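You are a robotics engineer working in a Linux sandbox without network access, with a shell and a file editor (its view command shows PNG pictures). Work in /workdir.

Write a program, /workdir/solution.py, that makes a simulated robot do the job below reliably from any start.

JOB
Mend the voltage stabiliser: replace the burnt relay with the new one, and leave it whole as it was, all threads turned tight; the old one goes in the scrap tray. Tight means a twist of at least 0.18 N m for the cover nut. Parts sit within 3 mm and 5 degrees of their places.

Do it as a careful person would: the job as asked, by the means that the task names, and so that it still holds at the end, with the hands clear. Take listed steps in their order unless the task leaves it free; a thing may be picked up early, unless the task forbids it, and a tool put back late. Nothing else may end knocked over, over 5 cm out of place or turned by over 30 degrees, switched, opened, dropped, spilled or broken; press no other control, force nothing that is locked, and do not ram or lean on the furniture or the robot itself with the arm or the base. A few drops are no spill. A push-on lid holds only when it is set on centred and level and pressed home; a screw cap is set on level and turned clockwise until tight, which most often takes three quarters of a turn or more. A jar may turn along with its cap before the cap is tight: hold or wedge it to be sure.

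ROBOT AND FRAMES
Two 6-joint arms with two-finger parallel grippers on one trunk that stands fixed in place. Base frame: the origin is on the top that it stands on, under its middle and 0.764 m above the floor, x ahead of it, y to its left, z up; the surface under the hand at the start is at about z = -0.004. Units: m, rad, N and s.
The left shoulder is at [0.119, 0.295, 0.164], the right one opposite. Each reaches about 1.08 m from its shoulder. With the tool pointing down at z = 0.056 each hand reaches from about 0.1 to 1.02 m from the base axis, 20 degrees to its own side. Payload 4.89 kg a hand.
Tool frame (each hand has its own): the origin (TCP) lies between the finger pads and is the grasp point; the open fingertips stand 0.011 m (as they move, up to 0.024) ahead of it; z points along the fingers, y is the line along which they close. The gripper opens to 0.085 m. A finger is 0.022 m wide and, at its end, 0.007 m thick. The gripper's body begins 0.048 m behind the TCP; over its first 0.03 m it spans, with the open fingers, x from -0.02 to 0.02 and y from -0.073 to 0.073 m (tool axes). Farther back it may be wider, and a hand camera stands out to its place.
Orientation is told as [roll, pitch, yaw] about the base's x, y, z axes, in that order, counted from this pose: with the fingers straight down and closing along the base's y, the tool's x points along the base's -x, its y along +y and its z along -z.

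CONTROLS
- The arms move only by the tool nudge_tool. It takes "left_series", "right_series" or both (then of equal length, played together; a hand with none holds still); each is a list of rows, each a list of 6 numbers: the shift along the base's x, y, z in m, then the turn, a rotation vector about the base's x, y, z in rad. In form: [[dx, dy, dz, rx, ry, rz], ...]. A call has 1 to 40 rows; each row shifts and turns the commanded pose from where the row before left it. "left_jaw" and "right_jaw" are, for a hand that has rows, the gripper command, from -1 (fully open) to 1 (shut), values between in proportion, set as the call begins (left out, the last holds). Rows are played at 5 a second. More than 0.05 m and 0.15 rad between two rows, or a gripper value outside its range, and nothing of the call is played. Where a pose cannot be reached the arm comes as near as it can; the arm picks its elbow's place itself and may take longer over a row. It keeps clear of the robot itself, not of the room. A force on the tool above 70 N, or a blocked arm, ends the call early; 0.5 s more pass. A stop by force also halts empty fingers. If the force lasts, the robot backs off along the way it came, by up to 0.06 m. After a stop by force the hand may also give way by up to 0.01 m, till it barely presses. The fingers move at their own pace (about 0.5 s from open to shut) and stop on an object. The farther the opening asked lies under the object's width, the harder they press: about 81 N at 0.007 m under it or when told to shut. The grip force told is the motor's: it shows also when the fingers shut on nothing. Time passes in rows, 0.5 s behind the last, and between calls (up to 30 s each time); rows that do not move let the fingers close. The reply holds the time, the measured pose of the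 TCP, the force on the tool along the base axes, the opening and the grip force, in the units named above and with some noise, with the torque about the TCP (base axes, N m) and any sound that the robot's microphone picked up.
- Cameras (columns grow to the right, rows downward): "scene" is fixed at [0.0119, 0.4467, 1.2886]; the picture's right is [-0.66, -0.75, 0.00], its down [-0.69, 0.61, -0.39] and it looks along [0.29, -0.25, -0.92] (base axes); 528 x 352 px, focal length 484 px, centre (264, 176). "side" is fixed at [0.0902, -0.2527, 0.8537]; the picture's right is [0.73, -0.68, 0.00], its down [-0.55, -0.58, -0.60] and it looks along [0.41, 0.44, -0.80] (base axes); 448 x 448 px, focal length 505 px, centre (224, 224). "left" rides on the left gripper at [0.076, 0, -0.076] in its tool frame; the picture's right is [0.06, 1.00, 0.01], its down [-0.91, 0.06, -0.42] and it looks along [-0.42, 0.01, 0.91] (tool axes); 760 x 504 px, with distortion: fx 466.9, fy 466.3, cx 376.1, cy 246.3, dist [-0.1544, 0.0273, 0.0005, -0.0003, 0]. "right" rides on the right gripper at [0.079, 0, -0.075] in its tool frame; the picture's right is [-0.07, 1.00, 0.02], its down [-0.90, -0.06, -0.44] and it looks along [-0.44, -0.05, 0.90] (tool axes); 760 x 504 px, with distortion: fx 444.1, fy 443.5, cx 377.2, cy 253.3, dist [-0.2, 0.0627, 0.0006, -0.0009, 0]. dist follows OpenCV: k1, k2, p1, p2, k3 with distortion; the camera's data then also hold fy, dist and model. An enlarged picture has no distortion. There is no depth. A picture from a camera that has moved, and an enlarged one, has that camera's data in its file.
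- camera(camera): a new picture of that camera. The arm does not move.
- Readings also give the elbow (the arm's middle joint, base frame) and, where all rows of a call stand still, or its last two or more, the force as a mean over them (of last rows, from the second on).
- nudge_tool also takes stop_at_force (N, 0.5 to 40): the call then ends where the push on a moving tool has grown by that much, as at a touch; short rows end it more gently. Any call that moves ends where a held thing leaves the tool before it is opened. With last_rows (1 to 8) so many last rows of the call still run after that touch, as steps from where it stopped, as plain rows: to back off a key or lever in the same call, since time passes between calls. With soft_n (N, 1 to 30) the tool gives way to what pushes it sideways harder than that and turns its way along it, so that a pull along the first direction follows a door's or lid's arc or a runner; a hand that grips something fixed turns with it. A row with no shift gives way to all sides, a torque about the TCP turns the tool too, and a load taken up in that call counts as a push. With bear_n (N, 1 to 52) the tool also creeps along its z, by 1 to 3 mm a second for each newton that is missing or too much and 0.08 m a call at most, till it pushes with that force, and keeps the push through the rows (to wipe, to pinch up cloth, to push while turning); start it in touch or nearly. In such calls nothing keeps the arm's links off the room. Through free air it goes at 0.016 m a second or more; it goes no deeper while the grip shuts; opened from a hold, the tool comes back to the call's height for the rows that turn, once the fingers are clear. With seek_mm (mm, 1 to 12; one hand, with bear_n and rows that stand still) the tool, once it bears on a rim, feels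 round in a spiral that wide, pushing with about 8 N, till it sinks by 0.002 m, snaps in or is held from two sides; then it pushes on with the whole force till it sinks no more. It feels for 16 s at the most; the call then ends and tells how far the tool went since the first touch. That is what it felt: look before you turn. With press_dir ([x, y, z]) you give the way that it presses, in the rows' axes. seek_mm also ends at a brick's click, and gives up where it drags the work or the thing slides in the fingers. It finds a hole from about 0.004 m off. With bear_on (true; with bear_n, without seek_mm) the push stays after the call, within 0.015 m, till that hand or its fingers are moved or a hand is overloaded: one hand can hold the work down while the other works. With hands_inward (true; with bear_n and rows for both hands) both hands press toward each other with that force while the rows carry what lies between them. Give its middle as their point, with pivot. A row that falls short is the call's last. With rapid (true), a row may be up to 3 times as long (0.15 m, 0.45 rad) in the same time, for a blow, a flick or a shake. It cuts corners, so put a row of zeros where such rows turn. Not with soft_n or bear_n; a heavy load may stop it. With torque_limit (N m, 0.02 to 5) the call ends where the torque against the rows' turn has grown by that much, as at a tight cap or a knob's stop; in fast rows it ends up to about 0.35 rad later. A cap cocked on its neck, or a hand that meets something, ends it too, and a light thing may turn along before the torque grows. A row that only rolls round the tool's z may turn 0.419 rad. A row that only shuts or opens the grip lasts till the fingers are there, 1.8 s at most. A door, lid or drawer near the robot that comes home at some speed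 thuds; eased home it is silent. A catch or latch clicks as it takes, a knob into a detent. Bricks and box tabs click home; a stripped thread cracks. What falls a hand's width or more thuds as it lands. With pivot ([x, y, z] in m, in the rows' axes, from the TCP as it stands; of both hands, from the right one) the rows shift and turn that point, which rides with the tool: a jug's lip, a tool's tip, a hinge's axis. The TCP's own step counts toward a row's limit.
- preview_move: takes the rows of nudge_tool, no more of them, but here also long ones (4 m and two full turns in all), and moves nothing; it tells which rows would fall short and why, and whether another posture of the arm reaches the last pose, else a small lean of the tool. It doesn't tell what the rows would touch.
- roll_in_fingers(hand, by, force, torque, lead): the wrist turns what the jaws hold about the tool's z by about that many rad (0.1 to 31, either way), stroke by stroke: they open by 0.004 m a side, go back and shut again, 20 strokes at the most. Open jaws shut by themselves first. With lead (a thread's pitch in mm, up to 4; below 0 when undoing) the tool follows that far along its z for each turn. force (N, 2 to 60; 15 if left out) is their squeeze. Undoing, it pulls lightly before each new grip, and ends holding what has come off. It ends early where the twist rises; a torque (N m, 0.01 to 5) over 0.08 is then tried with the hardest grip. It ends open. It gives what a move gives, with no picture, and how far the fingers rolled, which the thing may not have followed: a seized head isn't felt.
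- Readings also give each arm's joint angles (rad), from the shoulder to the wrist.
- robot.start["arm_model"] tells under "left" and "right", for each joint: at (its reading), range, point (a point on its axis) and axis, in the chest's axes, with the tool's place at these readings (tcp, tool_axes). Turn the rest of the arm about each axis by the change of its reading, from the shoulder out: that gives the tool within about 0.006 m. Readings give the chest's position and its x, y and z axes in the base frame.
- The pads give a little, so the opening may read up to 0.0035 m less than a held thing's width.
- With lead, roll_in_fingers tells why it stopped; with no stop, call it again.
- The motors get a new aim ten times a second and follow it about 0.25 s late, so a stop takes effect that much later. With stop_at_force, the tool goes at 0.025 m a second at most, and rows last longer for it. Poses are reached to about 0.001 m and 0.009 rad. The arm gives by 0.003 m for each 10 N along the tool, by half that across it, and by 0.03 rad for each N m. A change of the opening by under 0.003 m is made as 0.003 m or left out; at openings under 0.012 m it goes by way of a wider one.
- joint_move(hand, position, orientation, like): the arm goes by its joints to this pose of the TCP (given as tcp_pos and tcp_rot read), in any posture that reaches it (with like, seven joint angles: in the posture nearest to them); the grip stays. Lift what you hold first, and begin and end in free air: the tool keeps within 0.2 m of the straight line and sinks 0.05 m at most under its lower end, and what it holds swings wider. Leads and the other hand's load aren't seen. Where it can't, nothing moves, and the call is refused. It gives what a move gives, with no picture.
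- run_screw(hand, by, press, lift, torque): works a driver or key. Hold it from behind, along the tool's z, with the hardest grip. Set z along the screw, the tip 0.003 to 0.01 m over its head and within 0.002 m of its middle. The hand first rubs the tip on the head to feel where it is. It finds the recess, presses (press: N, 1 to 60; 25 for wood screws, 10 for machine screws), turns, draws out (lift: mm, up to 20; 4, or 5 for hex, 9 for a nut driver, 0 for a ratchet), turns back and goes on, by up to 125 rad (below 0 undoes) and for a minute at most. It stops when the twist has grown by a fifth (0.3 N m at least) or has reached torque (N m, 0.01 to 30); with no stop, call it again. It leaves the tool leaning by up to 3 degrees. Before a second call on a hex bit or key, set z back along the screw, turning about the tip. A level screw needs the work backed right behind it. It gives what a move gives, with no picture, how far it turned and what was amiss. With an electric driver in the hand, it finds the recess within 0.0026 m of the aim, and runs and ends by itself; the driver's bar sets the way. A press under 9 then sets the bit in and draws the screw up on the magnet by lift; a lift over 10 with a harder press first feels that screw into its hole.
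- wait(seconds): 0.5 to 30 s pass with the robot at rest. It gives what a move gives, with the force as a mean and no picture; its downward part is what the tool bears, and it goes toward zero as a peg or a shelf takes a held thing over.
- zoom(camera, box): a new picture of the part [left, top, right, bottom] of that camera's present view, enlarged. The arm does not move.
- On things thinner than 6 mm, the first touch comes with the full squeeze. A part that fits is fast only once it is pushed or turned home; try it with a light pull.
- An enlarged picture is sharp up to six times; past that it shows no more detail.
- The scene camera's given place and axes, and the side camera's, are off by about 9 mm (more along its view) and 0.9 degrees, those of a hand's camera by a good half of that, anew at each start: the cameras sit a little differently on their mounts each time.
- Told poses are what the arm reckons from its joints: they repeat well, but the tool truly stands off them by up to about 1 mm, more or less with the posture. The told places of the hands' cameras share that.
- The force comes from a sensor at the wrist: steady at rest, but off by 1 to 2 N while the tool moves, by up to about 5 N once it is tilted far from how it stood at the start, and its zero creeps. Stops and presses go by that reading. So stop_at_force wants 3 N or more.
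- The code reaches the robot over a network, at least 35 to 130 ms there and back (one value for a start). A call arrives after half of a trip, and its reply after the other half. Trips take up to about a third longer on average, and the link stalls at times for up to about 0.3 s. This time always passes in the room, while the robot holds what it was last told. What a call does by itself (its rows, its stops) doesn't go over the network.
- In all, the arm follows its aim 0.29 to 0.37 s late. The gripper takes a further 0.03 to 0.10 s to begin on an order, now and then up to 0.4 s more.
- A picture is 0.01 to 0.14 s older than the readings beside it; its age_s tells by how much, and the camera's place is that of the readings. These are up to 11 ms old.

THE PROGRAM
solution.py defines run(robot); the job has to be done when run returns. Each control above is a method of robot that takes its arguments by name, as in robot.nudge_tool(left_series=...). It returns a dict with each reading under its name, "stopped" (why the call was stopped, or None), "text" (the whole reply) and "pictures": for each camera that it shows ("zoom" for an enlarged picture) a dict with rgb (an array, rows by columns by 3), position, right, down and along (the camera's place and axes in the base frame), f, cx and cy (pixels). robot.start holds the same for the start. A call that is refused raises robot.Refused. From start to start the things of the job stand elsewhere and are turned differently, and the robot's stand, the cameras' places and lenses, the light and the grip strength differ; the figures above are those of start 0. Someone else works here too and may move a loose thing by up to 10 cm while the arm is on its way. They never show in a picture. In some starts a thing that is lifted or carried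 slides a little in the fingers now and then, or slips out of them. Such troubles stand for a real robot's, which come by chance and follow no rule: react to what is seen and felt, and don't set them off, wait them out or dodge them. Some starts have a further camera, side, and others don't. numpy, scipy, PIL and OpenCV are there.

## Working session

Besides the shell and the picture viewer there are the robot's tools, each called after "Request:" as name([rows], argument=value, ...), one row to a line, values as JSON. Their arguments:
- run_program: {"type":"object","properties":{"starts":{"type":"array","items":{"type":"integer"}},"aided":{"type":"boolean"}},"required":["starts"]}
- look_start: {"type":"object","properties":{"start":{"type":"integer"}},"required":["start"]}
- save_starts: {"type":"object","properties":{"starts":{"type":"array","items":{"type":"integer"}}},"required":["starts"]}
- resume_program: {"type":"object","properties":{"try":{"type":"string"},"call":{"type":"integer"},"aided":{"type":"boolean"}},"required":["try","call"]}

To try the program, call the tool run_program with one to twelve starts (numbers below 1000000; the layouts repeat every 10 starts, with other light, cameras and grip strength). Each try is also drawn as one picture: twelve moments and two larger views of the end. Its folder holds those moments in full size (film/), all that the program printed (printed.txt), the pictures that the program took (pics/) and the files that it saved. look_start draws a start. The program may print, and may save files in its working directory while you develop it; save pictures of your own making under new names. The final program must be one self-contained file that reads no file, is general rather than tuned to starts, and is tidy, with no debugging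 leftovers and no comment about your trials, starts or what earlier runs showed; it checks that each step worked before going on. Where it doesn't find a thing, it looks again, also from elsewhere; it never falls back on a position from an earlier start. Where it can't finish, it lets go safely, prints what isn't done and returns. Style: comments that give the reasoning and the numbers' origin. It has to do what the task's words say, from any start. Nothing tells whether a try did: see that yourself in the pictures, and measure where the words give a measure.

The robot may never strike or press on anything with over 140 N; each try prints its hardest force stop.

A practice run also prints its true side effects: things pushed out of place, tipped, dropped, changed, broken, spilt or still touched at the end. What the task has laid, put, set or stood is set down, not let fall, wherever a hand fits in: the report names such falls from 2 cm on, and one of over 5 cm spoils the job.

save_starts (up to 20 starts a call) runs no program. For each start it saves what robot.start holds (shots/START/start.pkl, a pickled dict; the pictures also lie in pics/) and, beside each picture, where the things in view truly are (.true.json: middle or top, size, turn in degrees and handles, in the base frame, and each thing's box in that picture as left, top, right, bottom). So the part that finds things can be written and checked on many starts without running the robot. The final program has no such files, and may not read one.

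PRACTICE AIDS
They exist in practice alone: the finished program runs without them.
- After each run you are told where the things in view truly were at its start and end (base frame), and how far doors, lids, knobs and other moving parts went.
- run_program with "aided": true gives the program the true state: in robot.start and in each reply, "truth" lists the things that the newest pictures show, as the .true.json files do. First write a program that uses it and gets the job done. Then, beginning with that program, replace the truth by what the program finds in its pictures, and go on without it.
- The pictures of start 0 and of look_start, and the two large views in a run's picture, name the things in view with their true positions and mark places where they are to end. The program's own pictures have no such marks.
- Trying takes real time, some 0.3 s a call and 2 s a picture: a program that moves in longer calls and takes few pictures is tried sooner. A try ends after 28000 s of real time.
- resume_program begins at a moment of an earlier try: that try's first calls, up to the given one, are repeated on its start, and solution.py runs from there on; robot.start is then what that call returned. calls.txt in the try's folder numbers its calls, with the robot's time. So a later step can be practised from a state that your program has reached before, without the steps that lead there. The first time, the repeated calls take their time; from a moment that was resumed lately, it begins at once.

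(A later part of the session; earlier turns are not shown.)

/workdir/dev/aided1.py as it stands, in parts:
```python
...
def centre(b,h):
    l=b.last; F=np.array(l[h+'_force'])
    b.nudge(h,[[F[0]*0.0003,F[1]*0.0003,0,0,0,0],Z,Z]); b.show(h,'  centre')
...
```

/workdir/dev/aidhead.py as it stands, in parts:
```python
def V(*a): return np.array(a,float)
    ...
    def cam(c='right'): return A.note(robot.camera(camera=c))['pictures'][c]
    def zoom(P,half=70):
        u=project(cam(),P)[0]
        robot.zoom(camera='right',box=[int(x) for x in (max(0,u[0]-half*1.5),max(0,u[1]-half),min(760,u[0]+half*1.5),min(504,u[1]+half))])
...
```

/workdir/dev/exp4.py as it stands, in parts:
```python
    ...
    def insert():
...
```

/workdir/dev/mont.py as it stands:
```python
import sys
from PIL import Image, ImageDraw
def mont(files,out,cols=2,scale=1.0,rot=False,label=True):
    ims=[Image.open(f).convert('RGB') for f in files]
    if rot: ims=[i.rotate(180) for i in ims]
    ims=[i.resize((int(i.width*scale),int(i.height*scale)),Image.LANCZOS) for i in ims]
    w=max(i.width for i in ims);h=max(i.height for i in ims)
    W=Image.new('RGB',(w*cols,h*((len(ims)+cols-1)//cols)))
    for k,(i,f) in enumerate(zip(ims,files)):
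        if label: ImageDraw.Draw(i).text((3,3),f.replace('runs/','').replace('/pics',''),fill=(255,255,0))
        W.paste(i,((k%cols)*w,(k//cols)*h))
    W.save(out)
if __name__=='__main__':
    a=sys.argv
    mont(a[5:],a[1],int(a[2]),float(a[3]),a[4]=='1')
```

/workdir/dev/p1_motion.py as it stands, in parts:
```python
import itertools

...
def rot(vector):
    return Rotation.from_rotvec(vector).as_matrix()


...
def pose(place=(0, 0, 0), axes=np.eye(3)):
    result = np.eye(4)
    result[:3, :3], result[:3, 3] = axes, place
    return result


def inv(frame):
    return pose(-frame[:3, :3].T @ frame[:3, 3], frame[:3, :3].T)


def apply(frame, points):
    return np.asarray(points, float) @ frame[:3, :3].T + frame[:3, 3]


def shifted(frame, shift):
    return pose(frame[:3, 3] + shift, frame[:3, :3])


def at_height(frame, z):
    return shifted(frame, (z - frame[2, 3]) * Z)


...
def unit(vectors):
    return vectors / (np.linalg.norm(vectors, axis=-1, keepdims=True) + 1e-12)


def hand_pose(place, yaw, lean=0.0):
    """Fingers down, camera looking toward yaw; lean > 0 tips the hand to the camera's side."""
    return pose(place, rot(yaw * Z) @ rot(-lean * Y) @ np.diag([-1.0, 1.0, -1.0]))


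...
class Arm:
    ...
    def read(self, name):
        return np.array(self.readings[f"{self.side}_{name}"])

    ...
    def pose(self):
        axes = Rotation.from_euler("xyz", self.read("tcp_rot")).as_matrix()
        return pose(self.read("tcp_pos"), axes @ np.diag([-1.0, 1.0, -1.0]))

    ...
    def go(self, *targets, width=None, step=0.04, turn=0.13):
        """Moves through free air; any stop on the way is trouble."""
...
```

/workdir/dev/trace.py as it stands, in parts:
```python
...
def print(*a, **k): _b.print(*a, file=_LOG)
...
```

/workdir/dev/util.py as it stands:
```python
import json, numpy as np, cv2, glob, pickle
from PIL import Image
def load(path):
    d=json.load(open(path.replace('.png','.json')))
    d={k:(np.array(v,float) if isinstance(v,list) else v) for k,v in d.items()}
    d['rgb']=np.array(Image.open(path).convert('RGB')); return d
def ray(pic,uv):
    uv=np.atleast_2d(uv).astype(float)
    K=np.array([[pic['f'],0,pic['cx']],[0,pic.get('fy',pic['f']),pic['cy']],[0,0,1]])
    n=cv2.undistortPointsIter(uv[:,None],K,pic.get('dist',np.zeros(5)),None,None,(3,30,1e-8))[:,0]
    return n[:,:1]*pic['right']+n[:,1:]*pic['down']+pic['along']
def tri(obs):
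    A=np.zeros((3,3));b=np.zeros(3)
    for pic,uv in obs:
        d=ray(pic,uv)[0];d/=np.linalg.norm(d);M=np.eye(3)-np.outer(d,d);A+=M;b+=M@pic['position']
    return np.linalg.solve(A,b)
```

Request:
run_program(starts=[10,11,12,13,14,15,16,17,18,19], aided=true)

```text
start 10: the program ran to its end; ended at 55 s after 44 calls; force stops 0; side effects: none; picture: runs/015_start10/film.png
truly, at the start (base frame, m): stabiliser chassis middle [0.413, 0.147, 0.042], turned -110.0 degrees; stabiliser cover middle [0.412, 0.147, 0.052], turned -110.0 degrees; new relay middle [0.314, -0.081, 0.009], turned -75.0 degrees; cover nut middle [0.451, 0.133, 0.084], turned -110.0 degrees; scrap top [0.364, 0.345, 0.0], turned -91.0 degrees; stabiliser leaflet middle [0.688, 0.032, 0.128], turned -90.0 degrees; scrap tray middle [0.364, 0.345, 0.01], turned -91.0 degrees; white lamp wire middle [0.777, 0.795, 0.206]
truly, at the end (base frame, m): stabiliser chassis middle [0.413, 0.147, 0.042], turned -110.0 degrees; stabiliser cover middle [0.412, 0.147, 0.052], turned -110.0 degrees; new relay middle [0.314, -0.081, 0.009], turned -75.0 degrees; cover nut middle [0.451, 0.133, 0.084], turned -110.0 degrees; scrap top [0.364, 0.345, 0.0], turned -91.0 degrees; scrap tray middle [0.364, 0.345, 0.01], turned -91.0 degrees; stabiliser leaflet middle [0.688, 0.032, 0.128], turned -90.0 degrees; white lamp wire middle [0.777, 0.795, 0.206]

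start 11: the program ran to its end; ended at 53 s after 44 calls; force stops 0; side effects: none; picture: runs/015_start11/film.png
truly, at the start (base frame, m): stabiliser chassis middle [0.401, 0.114, 0.036], turned -83.0 degrees; stabiliser cover middle [0.401, 0.114, 0.046], turned -83.0 degrees; new relay middle [0.321, -0.072, 0.004], turned -105.0 degrees; cover nut middle [0.441, 0.118, 0.079], turned -109.0 degrees; scrap top [0.28, 0.369, -0.005], turned -70.0 degrees; stabiliser leaflet middle [0.661, 0.241, 0.123], turned -84.0 degrees; scrap tray middle [0.28, 0.369, 0.005], turned -70.0 degrees; white lamp wire middle [0.73, 0.823, 0.201]
truly, at the end (base frame, m): stabiliser chassis middle [0.401, 0.114, 0.036], turned -83.0 degrees; stabiliser cover middle [0.401, 0.114, 0.046], turned -83.0 degrees; new relay middle [0.321, -0.072, 0.004], turned -105.0 degrees; cover nut middle [0.441, 0.118, 0.079], turned -109.0 degrees; scrap top [0.28, 0.369, -0.005], turned -70.0 degrees; stabiliser leaflet middle [0.661, 0.241, 0.123], turned -84.0 degrees; scrap tray middle [0.28, 0.369, 0.005], turned -70.0 degrees; white lamp wire middle [0.73, 0.823, 0.201]

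start 12: the program ran to its end; ended at 52 s after 44 calls; force stops 0; side effects: none; picture: runs/015_start12/film.png
truly, at the start (base frame, m): stabiliser chassis middle [0.423, 0.108, 0.044], turned -108.0 degrees; stabiliser cover middle [0.423, 0.108, 0.054], turned -108.0 degrees; new relay middle [0.309, -0.085, 0.01], turned -104.0 degrees; cover nut middle [0.463, 0.095, 0.088], turned -108.0 degrees; scrap top [0.373, 0.336, 0.0], turned -85.0 degrees; stabiliser leaflet middle [0.685, -0.006, 0.129], turned -106.0 degrees; scrap tray middle [0.373, 0.336, 0.011], turned -85.0 degrees; white lamp wire middle [0.896, 0.689, 0.206]
truly, at the end (base frame, m): stabiliser chassis middle [0.423, 0.108, 0.044], turned -108.0 degrees; stabiliser cover middle [0.423, 0.108, 0.054], turned -108.0 degrees; new relay middle [0.309, -0.085, 0.01], turned -104.0 degrees; cover nut middle [0.463, 0.095, 0.088], turned -108.0 degrees; scrap top [0.373, 0.336, 0.0], turned -85.0 degrees; stabiliser leaflet middle [0.685, -0.006, 0.129], turned -106.0 degrees; scrap tray middle [0.373, 0.336, 0.011], turned -85.0 degrees

start 13: the program ran to its end; ended at 56 s after 44 calls; force stops 0; side effects: none; picture: runs/015_start13/film.png
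truly, at the start (base frame, m): stabiliser chassis middle [0.35, 0.203, 0.041], turned -79.0 degrees; stabiliser cover middle [0.35, 0.203, 0.051], turned -79.0 degrees; new relay middle [0.297, -0.048, 0.01], turned -88.0 degrees; cover nut middle [0.389, 0.21, 0.083], turned -79.0 degrees; scrap top [0.208, 0.375, 0.001], turned -76.0 degrees; scrap tray middle [0.208, 0.375, 0.012], turned -76.0 degrees
truly, at the end (base frame, m): stabiliser chassis middle [0.35, 0.203, 0.041], turned -79.0 degrees; stabiliser cover middle [0.35, 0.203, 0.051], turned -79.0 degrees; new relay middle [0.297, -0.048, 0.01], turned -88.0 degrees; cover nut middle [0.389, 0.21, 0.083], turned -79.0 degrees; scrap top [0.208, 0.375, 0.001], turned -76.0 degrees; stabiliser leaflet middle [0.651, 0.175, 0.129], turned -87.0 degrees; scrap tray middle [0.208, 0.375, 0.012], turned -76.0 degrees; white lamp wire middle [0.64, 0.889, 0.207]

start 14: the program ran to its end; ended at 52 s after 44 calls; force stops 0; side effects: none; picture: runs/015_start14/film.png
truly, at the start (base frame, m): stabiliser chassis middle [0.322, 0.217, 0.045], turned -115.0 degrees; stabiliser cover middle [0.322, 0.217, 0.055], turned -115.0 degrees; new relay middle [0.281, -0.044, 0.011], turned -95.0 degrees; cover nut middle [0.36, 0.199, 0.088], turned -115.0 degrees; scrap top [0.202, 0.388, 0.001], turned -91.0 degrees; white lamp wire middle [0.659, 0.898, 0.207]; taped tail of the lead middle [0.462, 0.947, 0.0]; stabiliser leaflet middle [0.642, 0.111, 0.13], turned -64.0 degrees; scrap tray middle [0.202, 0.388, 0.013], turned -91.0 degrees
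truly, at the end (base frame, m): stabiliser chassis middle [0.322, 0.217, 0.045], turned -115.0 degrees; stabiliser cover middle [0.322, 0.217, 0.055], turned -115.0 degrees; new relay middle [0.281, -0.044, 0.011], turned -95.0 degrees; cover nut middle [0.36, 0.199, 0.088], turned -115.0 degrees; scrap top [0.202, 0.388, 0.001], turned -91.0 degrees; scrap tray middle [0.202, 0.388, 0.013], turned -91.0 degrees; stabiliser leaflet middle [0.642, 0.111, 0.13], turned -64.0 degrees; white lamp wire middle [0.659, 0.898, 0.207]

start 15: the program ran to its end; ended at 51 s after 44 calls; force stops 0; side effects: none; picture: runs/015_start15/film.png
truly, at the start (base frame, m): stabiliser chassis middle [0.307, 0.16, 0.036], turned -71.0 degrees; stabiliser cover middle [0.307, 0.16, 0.046], turned -71.0 degrees; new relay middle [0.278, -0.096, 0.004], turned -49.0 degrees; cover nut middle [0.345, 0.172, 0.078], turned -154.0 degrees; scrap top [0.213, 0.376, -0.005], turned -70.0 degrees; stabiliser leaflet middle [0.521, 0.196, 0.123], turned -68.0 degrees; white lamp wire middle [0.572, 0.853, 0.201]; scrap tray middle [0.213, 0.376, 0.005], turned -70.0 degrees
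truly, at the end (base frame, m): stabiliser chassis middle [0.307, 0.16, 0.036], turned -71.0 degrees; stabiliser cover middle [0.307, 0.16, 0.046], turned -71.0 degrees; new relay middle [0.278, -0.096, 0.004], turned -49.0 degrees; cover nut middle [0.345, 0.172, 0.078], turned -154.0 degrees; scrap top [0.213, 0.376, -0.005], turned -70.0 degrees; stabiliser leaflet middle [0.521, 0.196, 0.123], turned -68.0 degrees; scrap tray middle [0.213, 0.376, 0.005], turned -70.0 degrees; white lamp wire middle [0.572, 0.853, 0.201]

start 16: the program ran to its end; ended at 54 s after 44 calls; force stops 0; side effects: none; picture: runs/015_start16/film.png
truly, at the start (base frame, m): stabiliser chassis middle [0.313, 0.0, 0.039], turned -64.0 degrees; stabiliser cover middle [0.313, 0.0, 0.049], turned -64.0 degrees; new relay middle [0.187, -0.133, 0.007], turned -95.0 degrees; cover nut middle [0.348, 0.018, 0.08], turned -64.0 degrees; scrap top [0.326, 0.288, -0.002], turned -101.0 degrees; stabiliser leaflet middle [0.531, -0.105, 0.127], turned -106.0 degrees; scrap tray middle [0.326, 0.288, 0.009], turned -101.0 degrees
truly, at the end (base frame, m): stabiliser chassis middle [0.313, 0.0, 0.039], turned -64.0 degrees; stabiliser cover middle [0.313, 0.0, 0.049], turned -64.0 degrees; new relay middle [0.187, -0.133, 0.007], turned -95.0 degrees; cover nut middle [0.348, 0.018, 0.08], turned -64.0 degrees; scrap top [0.326, 0.288, -0.002], turned -101.0 degrees; stabiliser leaflet middle [0.531, -0.105, 0.127], turned -106.0 degrees; scrap tray middle [0.326, 0.288, 0.009], turned -101.0 degrees; white lamp wire middle [0.843, 0.596, 0.205]; taped tail of the lead middle [0.636, 0.735, -0.003]

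start 17: the program ran to its end; ended at 57 s after 44 calls; force stops 0; side effects: none; picture: runs/015_start17/film.png
truly, at the start (base frame, m): stabiliser chassis middle [0.428, 0.08, 0.044], turned -94.0 degrees; stabiliser cover middle [0.428, 0.08, 0.054], turned -94.0 degrees; new relay middle [0.321, -0.063, 0.013], turned -92.0 degrees; cover nut middle [0.467, 0.077, 0.087], turned 11.0 degrees; scrap top [0.374, 0.353, 0.004], turned -70.0 degrees; stabiliser leaflet middle [0.637, -0.025, 0.133], turned -84.0 degrees; scrap tray middle [0.374, 0.353, 0.015], turned -70.0 degrees
truly, at the end (base frame, m): stabiliser chassis middle [0.428, 0.08, 0.044], turned -94.0 degrees; stabiliser cover middle [0.428, 0.08, 0.054], turned -94.0 degrees; new relay middle [0.321, -0.063, 0.013], turned -92.0 degrees; cover nut middle [0.467, 0.077, 0.087], turned 11.0 degrees; scrap top [0.374, 0.353, 0.004], turned -70.0 degrees; stabiliser leaflet middle [0.637, -0.025, 0.133], turned -84.0 degrees; scrap tray middle [0.374, 0.353, 0.015], turned -70.0 degrees

start 18: the program ran to its end; ended at 58 s after 44 calls; force stops 0; side effects: none; picture: runs/015_start18/film.png
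truly, at the start (base frame, m): stabiliser chassis middle [0.45, 0.085, 0.044], turned -126.0 degrees; stabiliser cover middle [0.45, 0.085, 0.054], turned -126.0 degrees; new relay middle [0.305, -0.128, 0.012], turned -73.0 degrees; cover nut middle [0.482, 0.062, 0.086], turned 49.0 degrees; scrap top [0.432, 0.3, 0.003], turned -115.0 degrees; stabiliser leaflet middle [0.698, 0.003, 0.131], turned -85.0 degrees; scrap tray middle [0.432, 0.3, 0.014], turned -115.0 degrees; white lamp wire middle [0.873, 0.688, 0.209]
truly, at the end (base frame, m): stabiliser chassis middle [0.45, 0.085, 0.044], turned -126.0 degrees; stabiliser cover middle [0.45, 0.085, 0.054], turned -126.0 degrees; new relay middle [0.305, -0.128, 0.012], turned -73.0 degrees; cover nut middle [0.482, 0.062, 0.086], turned 49.0 degrees; scrap top [0.432, 0.3, 0.003], turned -115.0 degrees; stabiliser leaflet middle [0.698, 0.003, 0.131], turned -85.0 degrees; scrap tray middle [0.432, 0.3, 0.014], turned -115.0 degrees

start 19: the program ran to its end; ended at 55 s after 44 calls; force stops 0; side effects: none; picture: runs/015_start19/film.png
truly, at the start (base frame, m): stabiliser chassis middle [0.39, 0.149, 0.039], turned -80.0 degrees; stabiliser cover middle [0.39, 0.149, 0.049], turned -80.0 degrees; new relay middle [0.335, -0.039, 0.005], turned -107.0 degrees; cover nut middle [0.431, 0.156, 0.083], turned 88.0 degrees; scrap top [0.271, 0.387, -0.005], turned -89.0 degrees; stabiliser leaflet middle [0.677, 0.198, 0.124], turned -88.0 degrees; white lamp wire middle [0.775, 0.81, 0.202]; scrap tray middle [0.271, 0.387, 0.006], turned -89.0 degrees
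truly, at the end (base frame, m): stabiliser chassis middle [0.39, 0.149, 0.039], turned -80.0 degrees; stabiliser cover middle [0.39, 0.149, 0.049], turned -80.0 degrees; new relay middle [0.335, -0.039, 0.005], turned -107.0 degrees; cover nut middle [0.431, 0.156, 0.083], turned 88.0 degrees; scrap top [0.271, 0.387, -0.005], turned -89.0 degrees; stabiliser leaflet middle [0.677, 0.198, 0.124], turned -88.0 degrees; scrap tray middle [0.271, 0.387, 0.006], turned -89.0 degrees; white lamp wire middle [0.775, 0.81, 0.202]
```

```bash
cd /workdir; grep -h RES runs/015_start1*/trace.txt | cut -c1-11 | tr '\n' ' '; python3 dev/mont.py tmp/m.png 5 0.42 0 $(ls runs/015_start15/pics/*right.png | tail -n +2) $(ls runs/015_start15/pics/*scene.png | tail -1)  $(ls runs/015_start15/pics/*left.png | tail -1) $(for s in 10 11 12 13 14 16 17 18 19; do ls runs/015_start$s/pics/*right.png | tail -2 | head -1; done)
```

```text
RES 0.0236 RES 0.0235 RES 0.024 RES 0.0244 RES 0.0241 RES 0.0236 RES 0.02430 RES 0.0238 RES 0.02370 RES 0.02459 
```

View /workdir/tmp/m.png

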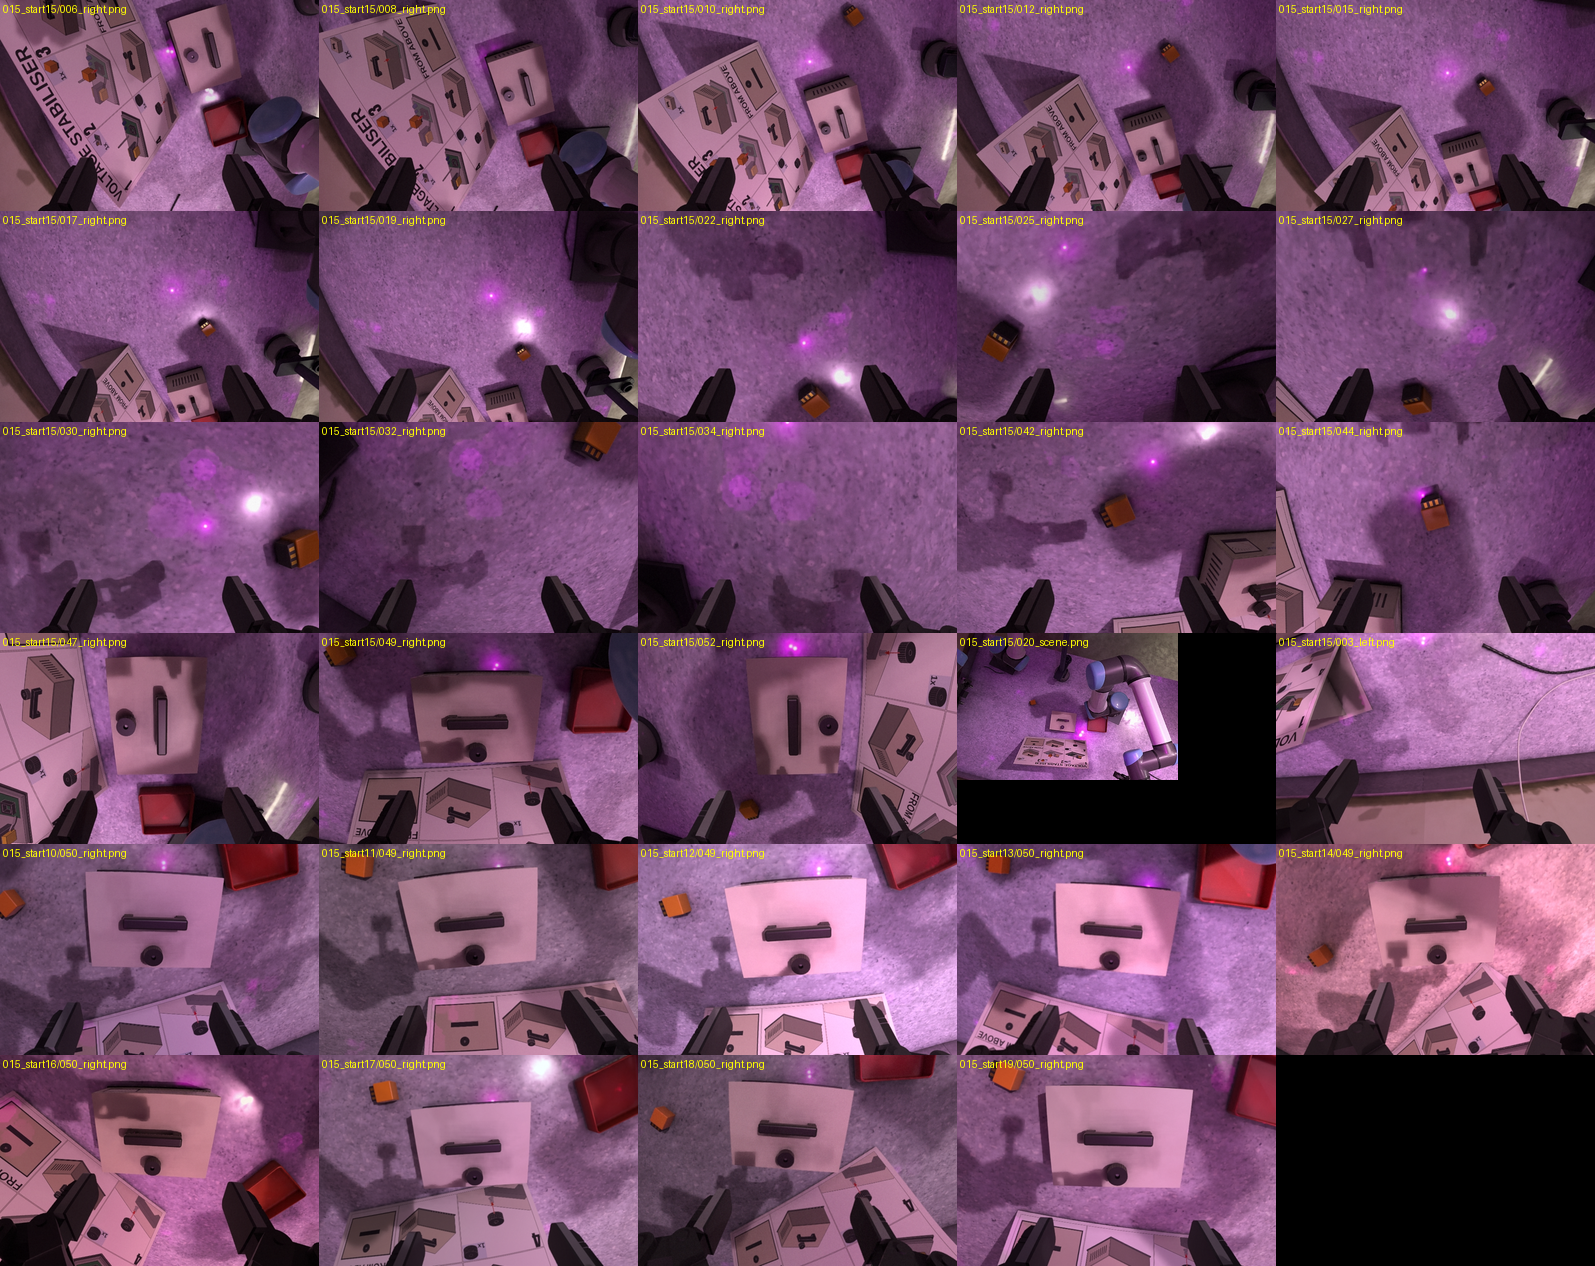

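```bash
cd /workdir && cat > dev/p2_view.py <<'E'


# ---------------------------------------------------------------- pictures

class View:
    """A picture without lens distortion, with the place that it was taken from."""

    def __init__(self, picture, correction, fingers=()):
        self.told = pose(picture["position"], Rotation.from_matrix(
            np.column_stack([picture["right"], picture["down"], picture["along"]])).as_matrix())
        self.correction = correction  # shared by all views of a camera; calibration fills it in
        rgb = np.ascontiguousarray(picture["rgb"], np.uint8)
        self.f, self.centre = float(picture["f"]), np.array([picture["cx"], picture["cy"]], float)
        self.valid = np.ones(rgb.shape[:2], np.uint8)
        if "dist" in picture:
            lens = np.array([[self.f, 0, self.centre[0]], [0, picture["fy"], self.centre[1]], [0, 0, 1]])
            self.centre += (50, 20)  # undoing a barrel distortion widens the picture
            ideal = np.array([[self.f, 0, self.centre[0]], [0, self.f, self.centre[1]], [0, 0, 1]])
            maps = cv2.initUndistortRectifyMap(lens, np.array(picture["dist"], float), None, ideal,
                                               (rgb.shape[1] + 100, rgb.shape[0] + 40), cv2.CV_32FC1)
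            rgb = cv2.remap(rgb, *maps, cv2.INTER_CUBIC, borderMode=cv2.BORDER_REPLICATE)
            self.valid = cv2.remap(self.valid, *maps, cv2.INTER_NEAREST)
        self.rgb, self.layers = rgb, {}
        for corners in fingers:
            outline = cv2.convexHull(self.project(corners).astype(np.int32))
            cv2.fillConvexPoly(self.valid, outline, 0)
        self.valid = cv2.erode(self.valid, np.ones((7, 7), np.uint8), borderValue=0)

    @property
    def frame(self):
        return self.told @ self.correction

    @property
    def place(self):
        return self.frame[:3, 3]

    def project(self, points):
        local = apply(inv(self.frame), points)
        return self.centre + self.f * local[..., :2] / np.maximum(local[..., 2:], 0.01)

    def rays(self, pixels):
        flat = (pixels - self.centre) / self.f
        return unit(np.column_stack([flat, np.ones(len(flat))]) @ self.frame[:3, :3].T)

    def on_level(self, pixels, z):
        rays = self.rays(pixels)
        return self.place + rays * (z - self.place[2]) / rays[:, 2:]

    @functools.cached_property
    def features(self):
        """SIFT points. Dividing by the local brightness brings out the table's speckle in shadows too."""
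        grey = self.rgb.mean(axis=2, dtype=np.float32) + 10
        even = np.clip(128 + 250 * np.log(grey / cv2.GaussianBlur(grey, (0, 0), 12)), 0, 255)
        points, codes = cv2.SIFT_create(2500, contrastThreshold=0.02).detectAndCompute(even.astype(np.uint8), self.valid)
        return np.array([point.pt for point in points]).reshape(-1, 2) - 0.25, codes


def matches(first, second):
    """Pixels in two views that show the same spots."""
    (pixels_a, codes_a), (pixels_b, codes_b) = first.features, second.features
    pairs = [(best.queryIdx, best.trainIdx) for best, rival in cv2.BFMatcher().knnMatch(codes_a, codes_b, k=2)
             if best.distance < 0.75 * rival.distance]
    a, b = np.array(pairs, int).reshape(-1, 2).T
    return pixels_a[a], pixels_b[b]


def triangulate(first, pixels_a, second, pixels_b):
    """Where pairs of rays come nearest to each other, and how near."""
    a, b, base = first.rays(pixels_a), second.rays(pixels_b), second.place - first.place
    cos = np.sum(a * b, axis=1)
    near_a = first.place + a * ((a @ base - cos * (b @ base)) / (1 - cos ** 2 + 1e-9))[:, None]
    near_b = second.place + b * ((cos * (a @ base) - b @ base) / (1 - cos ** 2 + 1e-9))[:, None]
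    return (near_a + near_b) / 2, np.linalg.norm(near_a - near_b, axis=1)


def calibrate(pairs, table):
    """Finds how the camera truly sits on the hand: all views must agree on where the speckles lie."""
    found = []
    for first, second in pairs:
        a, b = matches(first, second)
        near = np.linalg.norm(first.on_level(a, table) - second.on_level(b, table), axis=1) < 0.04
        found.append((first, a[near], second, b[near]))
    correction = pairs[0][0].correction

    def misses(guess):
        correction[:] = pose(guess[:3], rot(guess[3:6]))
        return np.concatenate([(first.on_level(a, guess[6]) - second.on_level(b, guess[6]))[:, :2].ravel()
                               for first, a, second, b in found])

    guess = np.r_[np.zeros(6), table]
    for width in (0.004, 0.001, 0.0004):
        guess = least_squares(misses, guess, loss="cauchy", f_scale=width, x_scale=0.01).x
    return guess, misses(guess), [len(f[1]) for f in found]
E
sed -i 's/^import itertools/import functools\nimport itertools/' dev/p1_motion.py
cat > dev/lab.py <<'E'
import sys,os,glob,json,pickle,time
sys.path.insert(0,'/workdir/dev')
from util import load
for _f in sorted(glob.glob('/workdir/dev/p[0-9]_*.py')): exec(compile(open(_f).read(),_f,'exec'))
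np.set_printoptions(suppress=True,linewidth=200,precision=2)
def shots(run,cam='right',zoom=False):
    """(picture, reply) of a run, in order"""
    log=pickle.load(open(run+'/log.pkl','rb'))
    files=[f for f in sorted(glob.glob(run+'/pics/*.png'))][-len(log):]
    out=[]
    for f,l in zip(files,log):
        kind=f.split('_')[-1][:-4]; assert kind==(l['kw']['camera'] if l['name']=='camera' else 'zoom'),(f,l['kw'])
        if l['kw']['camera']==cam and (zoom or kind!='zoom'):
            l['file']=f; l['T']={t['name']:t for t in l.get('truth') or []}; out.append((load(f),l))
    return out
def tool(l,side='right'):
    return pose(l[side+'_tcp_pos'],Rotation.from_euler('xyz',l[side+'_tcp_rot']).as_matrix()@np.diag([-1.,1,-1]))
E
cat > tmp/t1.py <<'E'
exec(open('/workdir/dev/lab.py').read())
for s in range(10,20):
    S=shots(f'runs/015_start{s}'); C=np.eye(4); t0=time.time()
    zt=S[-1][1]['T']['stabiliser chassis']['foot_top_z'][0]
    touch=zt+float([l for l in open(f'runs/015_start{s}/trace.txt') if 'RES' in l][0].split()[1])-0.024
    W=[View(p,C) for p,l in S]
    g,m,n=calibrate(list(itertools.combinations(W[7:13],2)),0)
    print(s,g[:3]*1000,np.degrees(g[3:6]),'z err vs touch %.2f'%((g[6]-touch)*1000),'med %.2f'%(np.median(abs(m))*1000),min(n),sum(n),'%.1fs'%(time.time()-t0))
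E
python3 tmp/t1.py
```

```text
10 [-1.22 -0.12 -5.74] [-0.04  0.43 -0.51] z err vs touch 0.05 med 0.18 69 2499 1.5s
11 [ 2.85 -1.89 10.4 ] [-0.15  0.16  0.12] z err vs touch -0.12 med 0.17 39 1690 1.5s
12 [ 7.77 -2.75  5.07] [-0.09 -0.14 -0.04] z err vs touch -0.08 med 0.31 61 2634 1.5s
13 [ 4.15 -2.08 -2.55] [-0.13 -0.17 -0.05] z err vs touch -0.04 med 0.16 60 2516 1.4s
14 [-2.08  8.35 -6.94] [-0.06 -0.02  0.19] z err vs touch -0.03 med 0.15 40 2543 1.5s
15 [ 1.68 -6.15  1.11] [-0.04 -0.22 -0.22] z err vs touch 0.33 med 0.19 43 2019 1.5s
16 [-0.98  4.56  5.12] [-0.14  0.55 -0.17] z err vs touch -0.12 med 0.18 27 1566 1.4s
17 [-3.65 -5.62  2.17] [ 0.52 -0.06  0.26] z err vs touch 0.26 med 0.14 73 4376 1.4s
18 [1.24 5.64 1.8 ] [0.18 0.43 0.14] z err vs touch -0.12 med 0.22 21 904 1.4s
19 [-1.09  0.82 -4.85] [ 0.26  0.01 -0.37] z err vs touch -0.64 med 0.23 99 4055 1.4s
```

```bash
cd /workdir && cat > dev/exp7.py <<'E'
    pic=cam(); mount=inv(A.pose)@pose(pic['position'],np.column_stack([pic['right'],pic['down'],pic['along']]))
    def looking(P,yaw,d,lean=0):
        g=hand_pose((0,0,0),yaw,lean); c=g@mount
        return shifted(g,P-c[:3,3]-d*(c[:3,2]-0.12*c[:3,1]))
    A.go(at_height(A.aim,0.2))
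    P=V(0.36,-0.08,zt)
    for yaw,d,lean in ((np.pi/2,0.28,-0.3),(3.0,0.24,0.1),(1.9,0.26,0.15),(0.4,0.22,-0.35),(-0.5,0.26,0.1),(-1.5,0.22,-0.1)):
        A.go(looking(P,yaw,d,lean)); cam()
    c=V(*T['stabiliser cover']['centre'])+0.03*Z
    for yaw,lean in ((-1.2,0.2),(0.5,0.1),(2.2,0.0),(3.0,0.25)):
        A.go(looking(c,yaw,0.22,lean)); zoom(c,150)
    for n,d,hf in (('new relay',0.2,70),('cover nut',0.2,50)):
      c=V(*T[n]['centre'])
      for yaw,lean in ((3.0,0.3),(1.6,0.2),(-1.2,0.0)):
        A.go(looking(c,yaw,d,lean)); zoom(c,hf)
    A.go(at_height(A.aim,0.2)); c=at(0,0,0.04)
    for yaw,lean in ((-1.2,0.1),(0.5,0.1),(1.8,0.2),(2.8,0.2)):
        A.go(looking(c,yaw,0.24,lean)); zoom(c,150)
E
cat dev/p1_motion.py dev/trace.py dev/aidhead.py dev/exp7.py > solution.py
```

```text
(no output)
```

Request:
resume_program(try="010_start3", call=104, aided=true)

```text
start 3: the program ran to its end; ended at 310 s after 58 calls; force stops 0; side effects: none; picture: runs/016_start3/film.png
truly, at the start (base frame, m): stabiliser chassis middle [0.35, 0.203, 0.041], turned -79.0 degrees; stabiliser cover middle [0.35, 0.203, 0.051], turned -79.0 degrees; new relay middle [0.297, -0.048, 0.01], turned -88.0 degrees; cover nut middle [0.389, 0.21, 0.083], turned -79.0 degrees; scrap top [0.208, 0.375, 0.001], turned -76.0 degrees; scrap tray middle [0.208, 0.375, 0.012], turned -76.0 degrees; white lamp wire middle [0.64, 0.889, 0.207]
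truly, at the end (base frame, m): stabiliser chassis middle [0.35, 0.203, 0.041], turned -79.0 degrees; stabiliser cover middle [0.405, -0.281, 0.045], turned -90.0 degrees; new relay middle [0.297, -0.046, 0.018], turned -57.0 degrees; cover nut middle [0.2, 0.021, 0.004], turned 167.0 degrees; burnt relay middle [0.206, 0.375, 0.022], turned 163.0 degrees; scrap top [0.208, 0.375, 0.001], turned -76.0 degrees; stabiliser leaflet middle [0.651, 0.175, 0.129], turned -87.0 degrees; scrap tray middle [0.208, 0.375, 0.012], turned -76.0 degrees; white lamp wire middle [0.64, 0.889, 0.207]
```

```bash
cd /workdir && tail -3 runs/016_start3/printed.txt; python3 dev/mont.py tmp/m.png 4 0.55 1 runs/016_start3/pics/*zoom.png runs/011_start3/pics/*zoom.png
```

```text
(no output)
```

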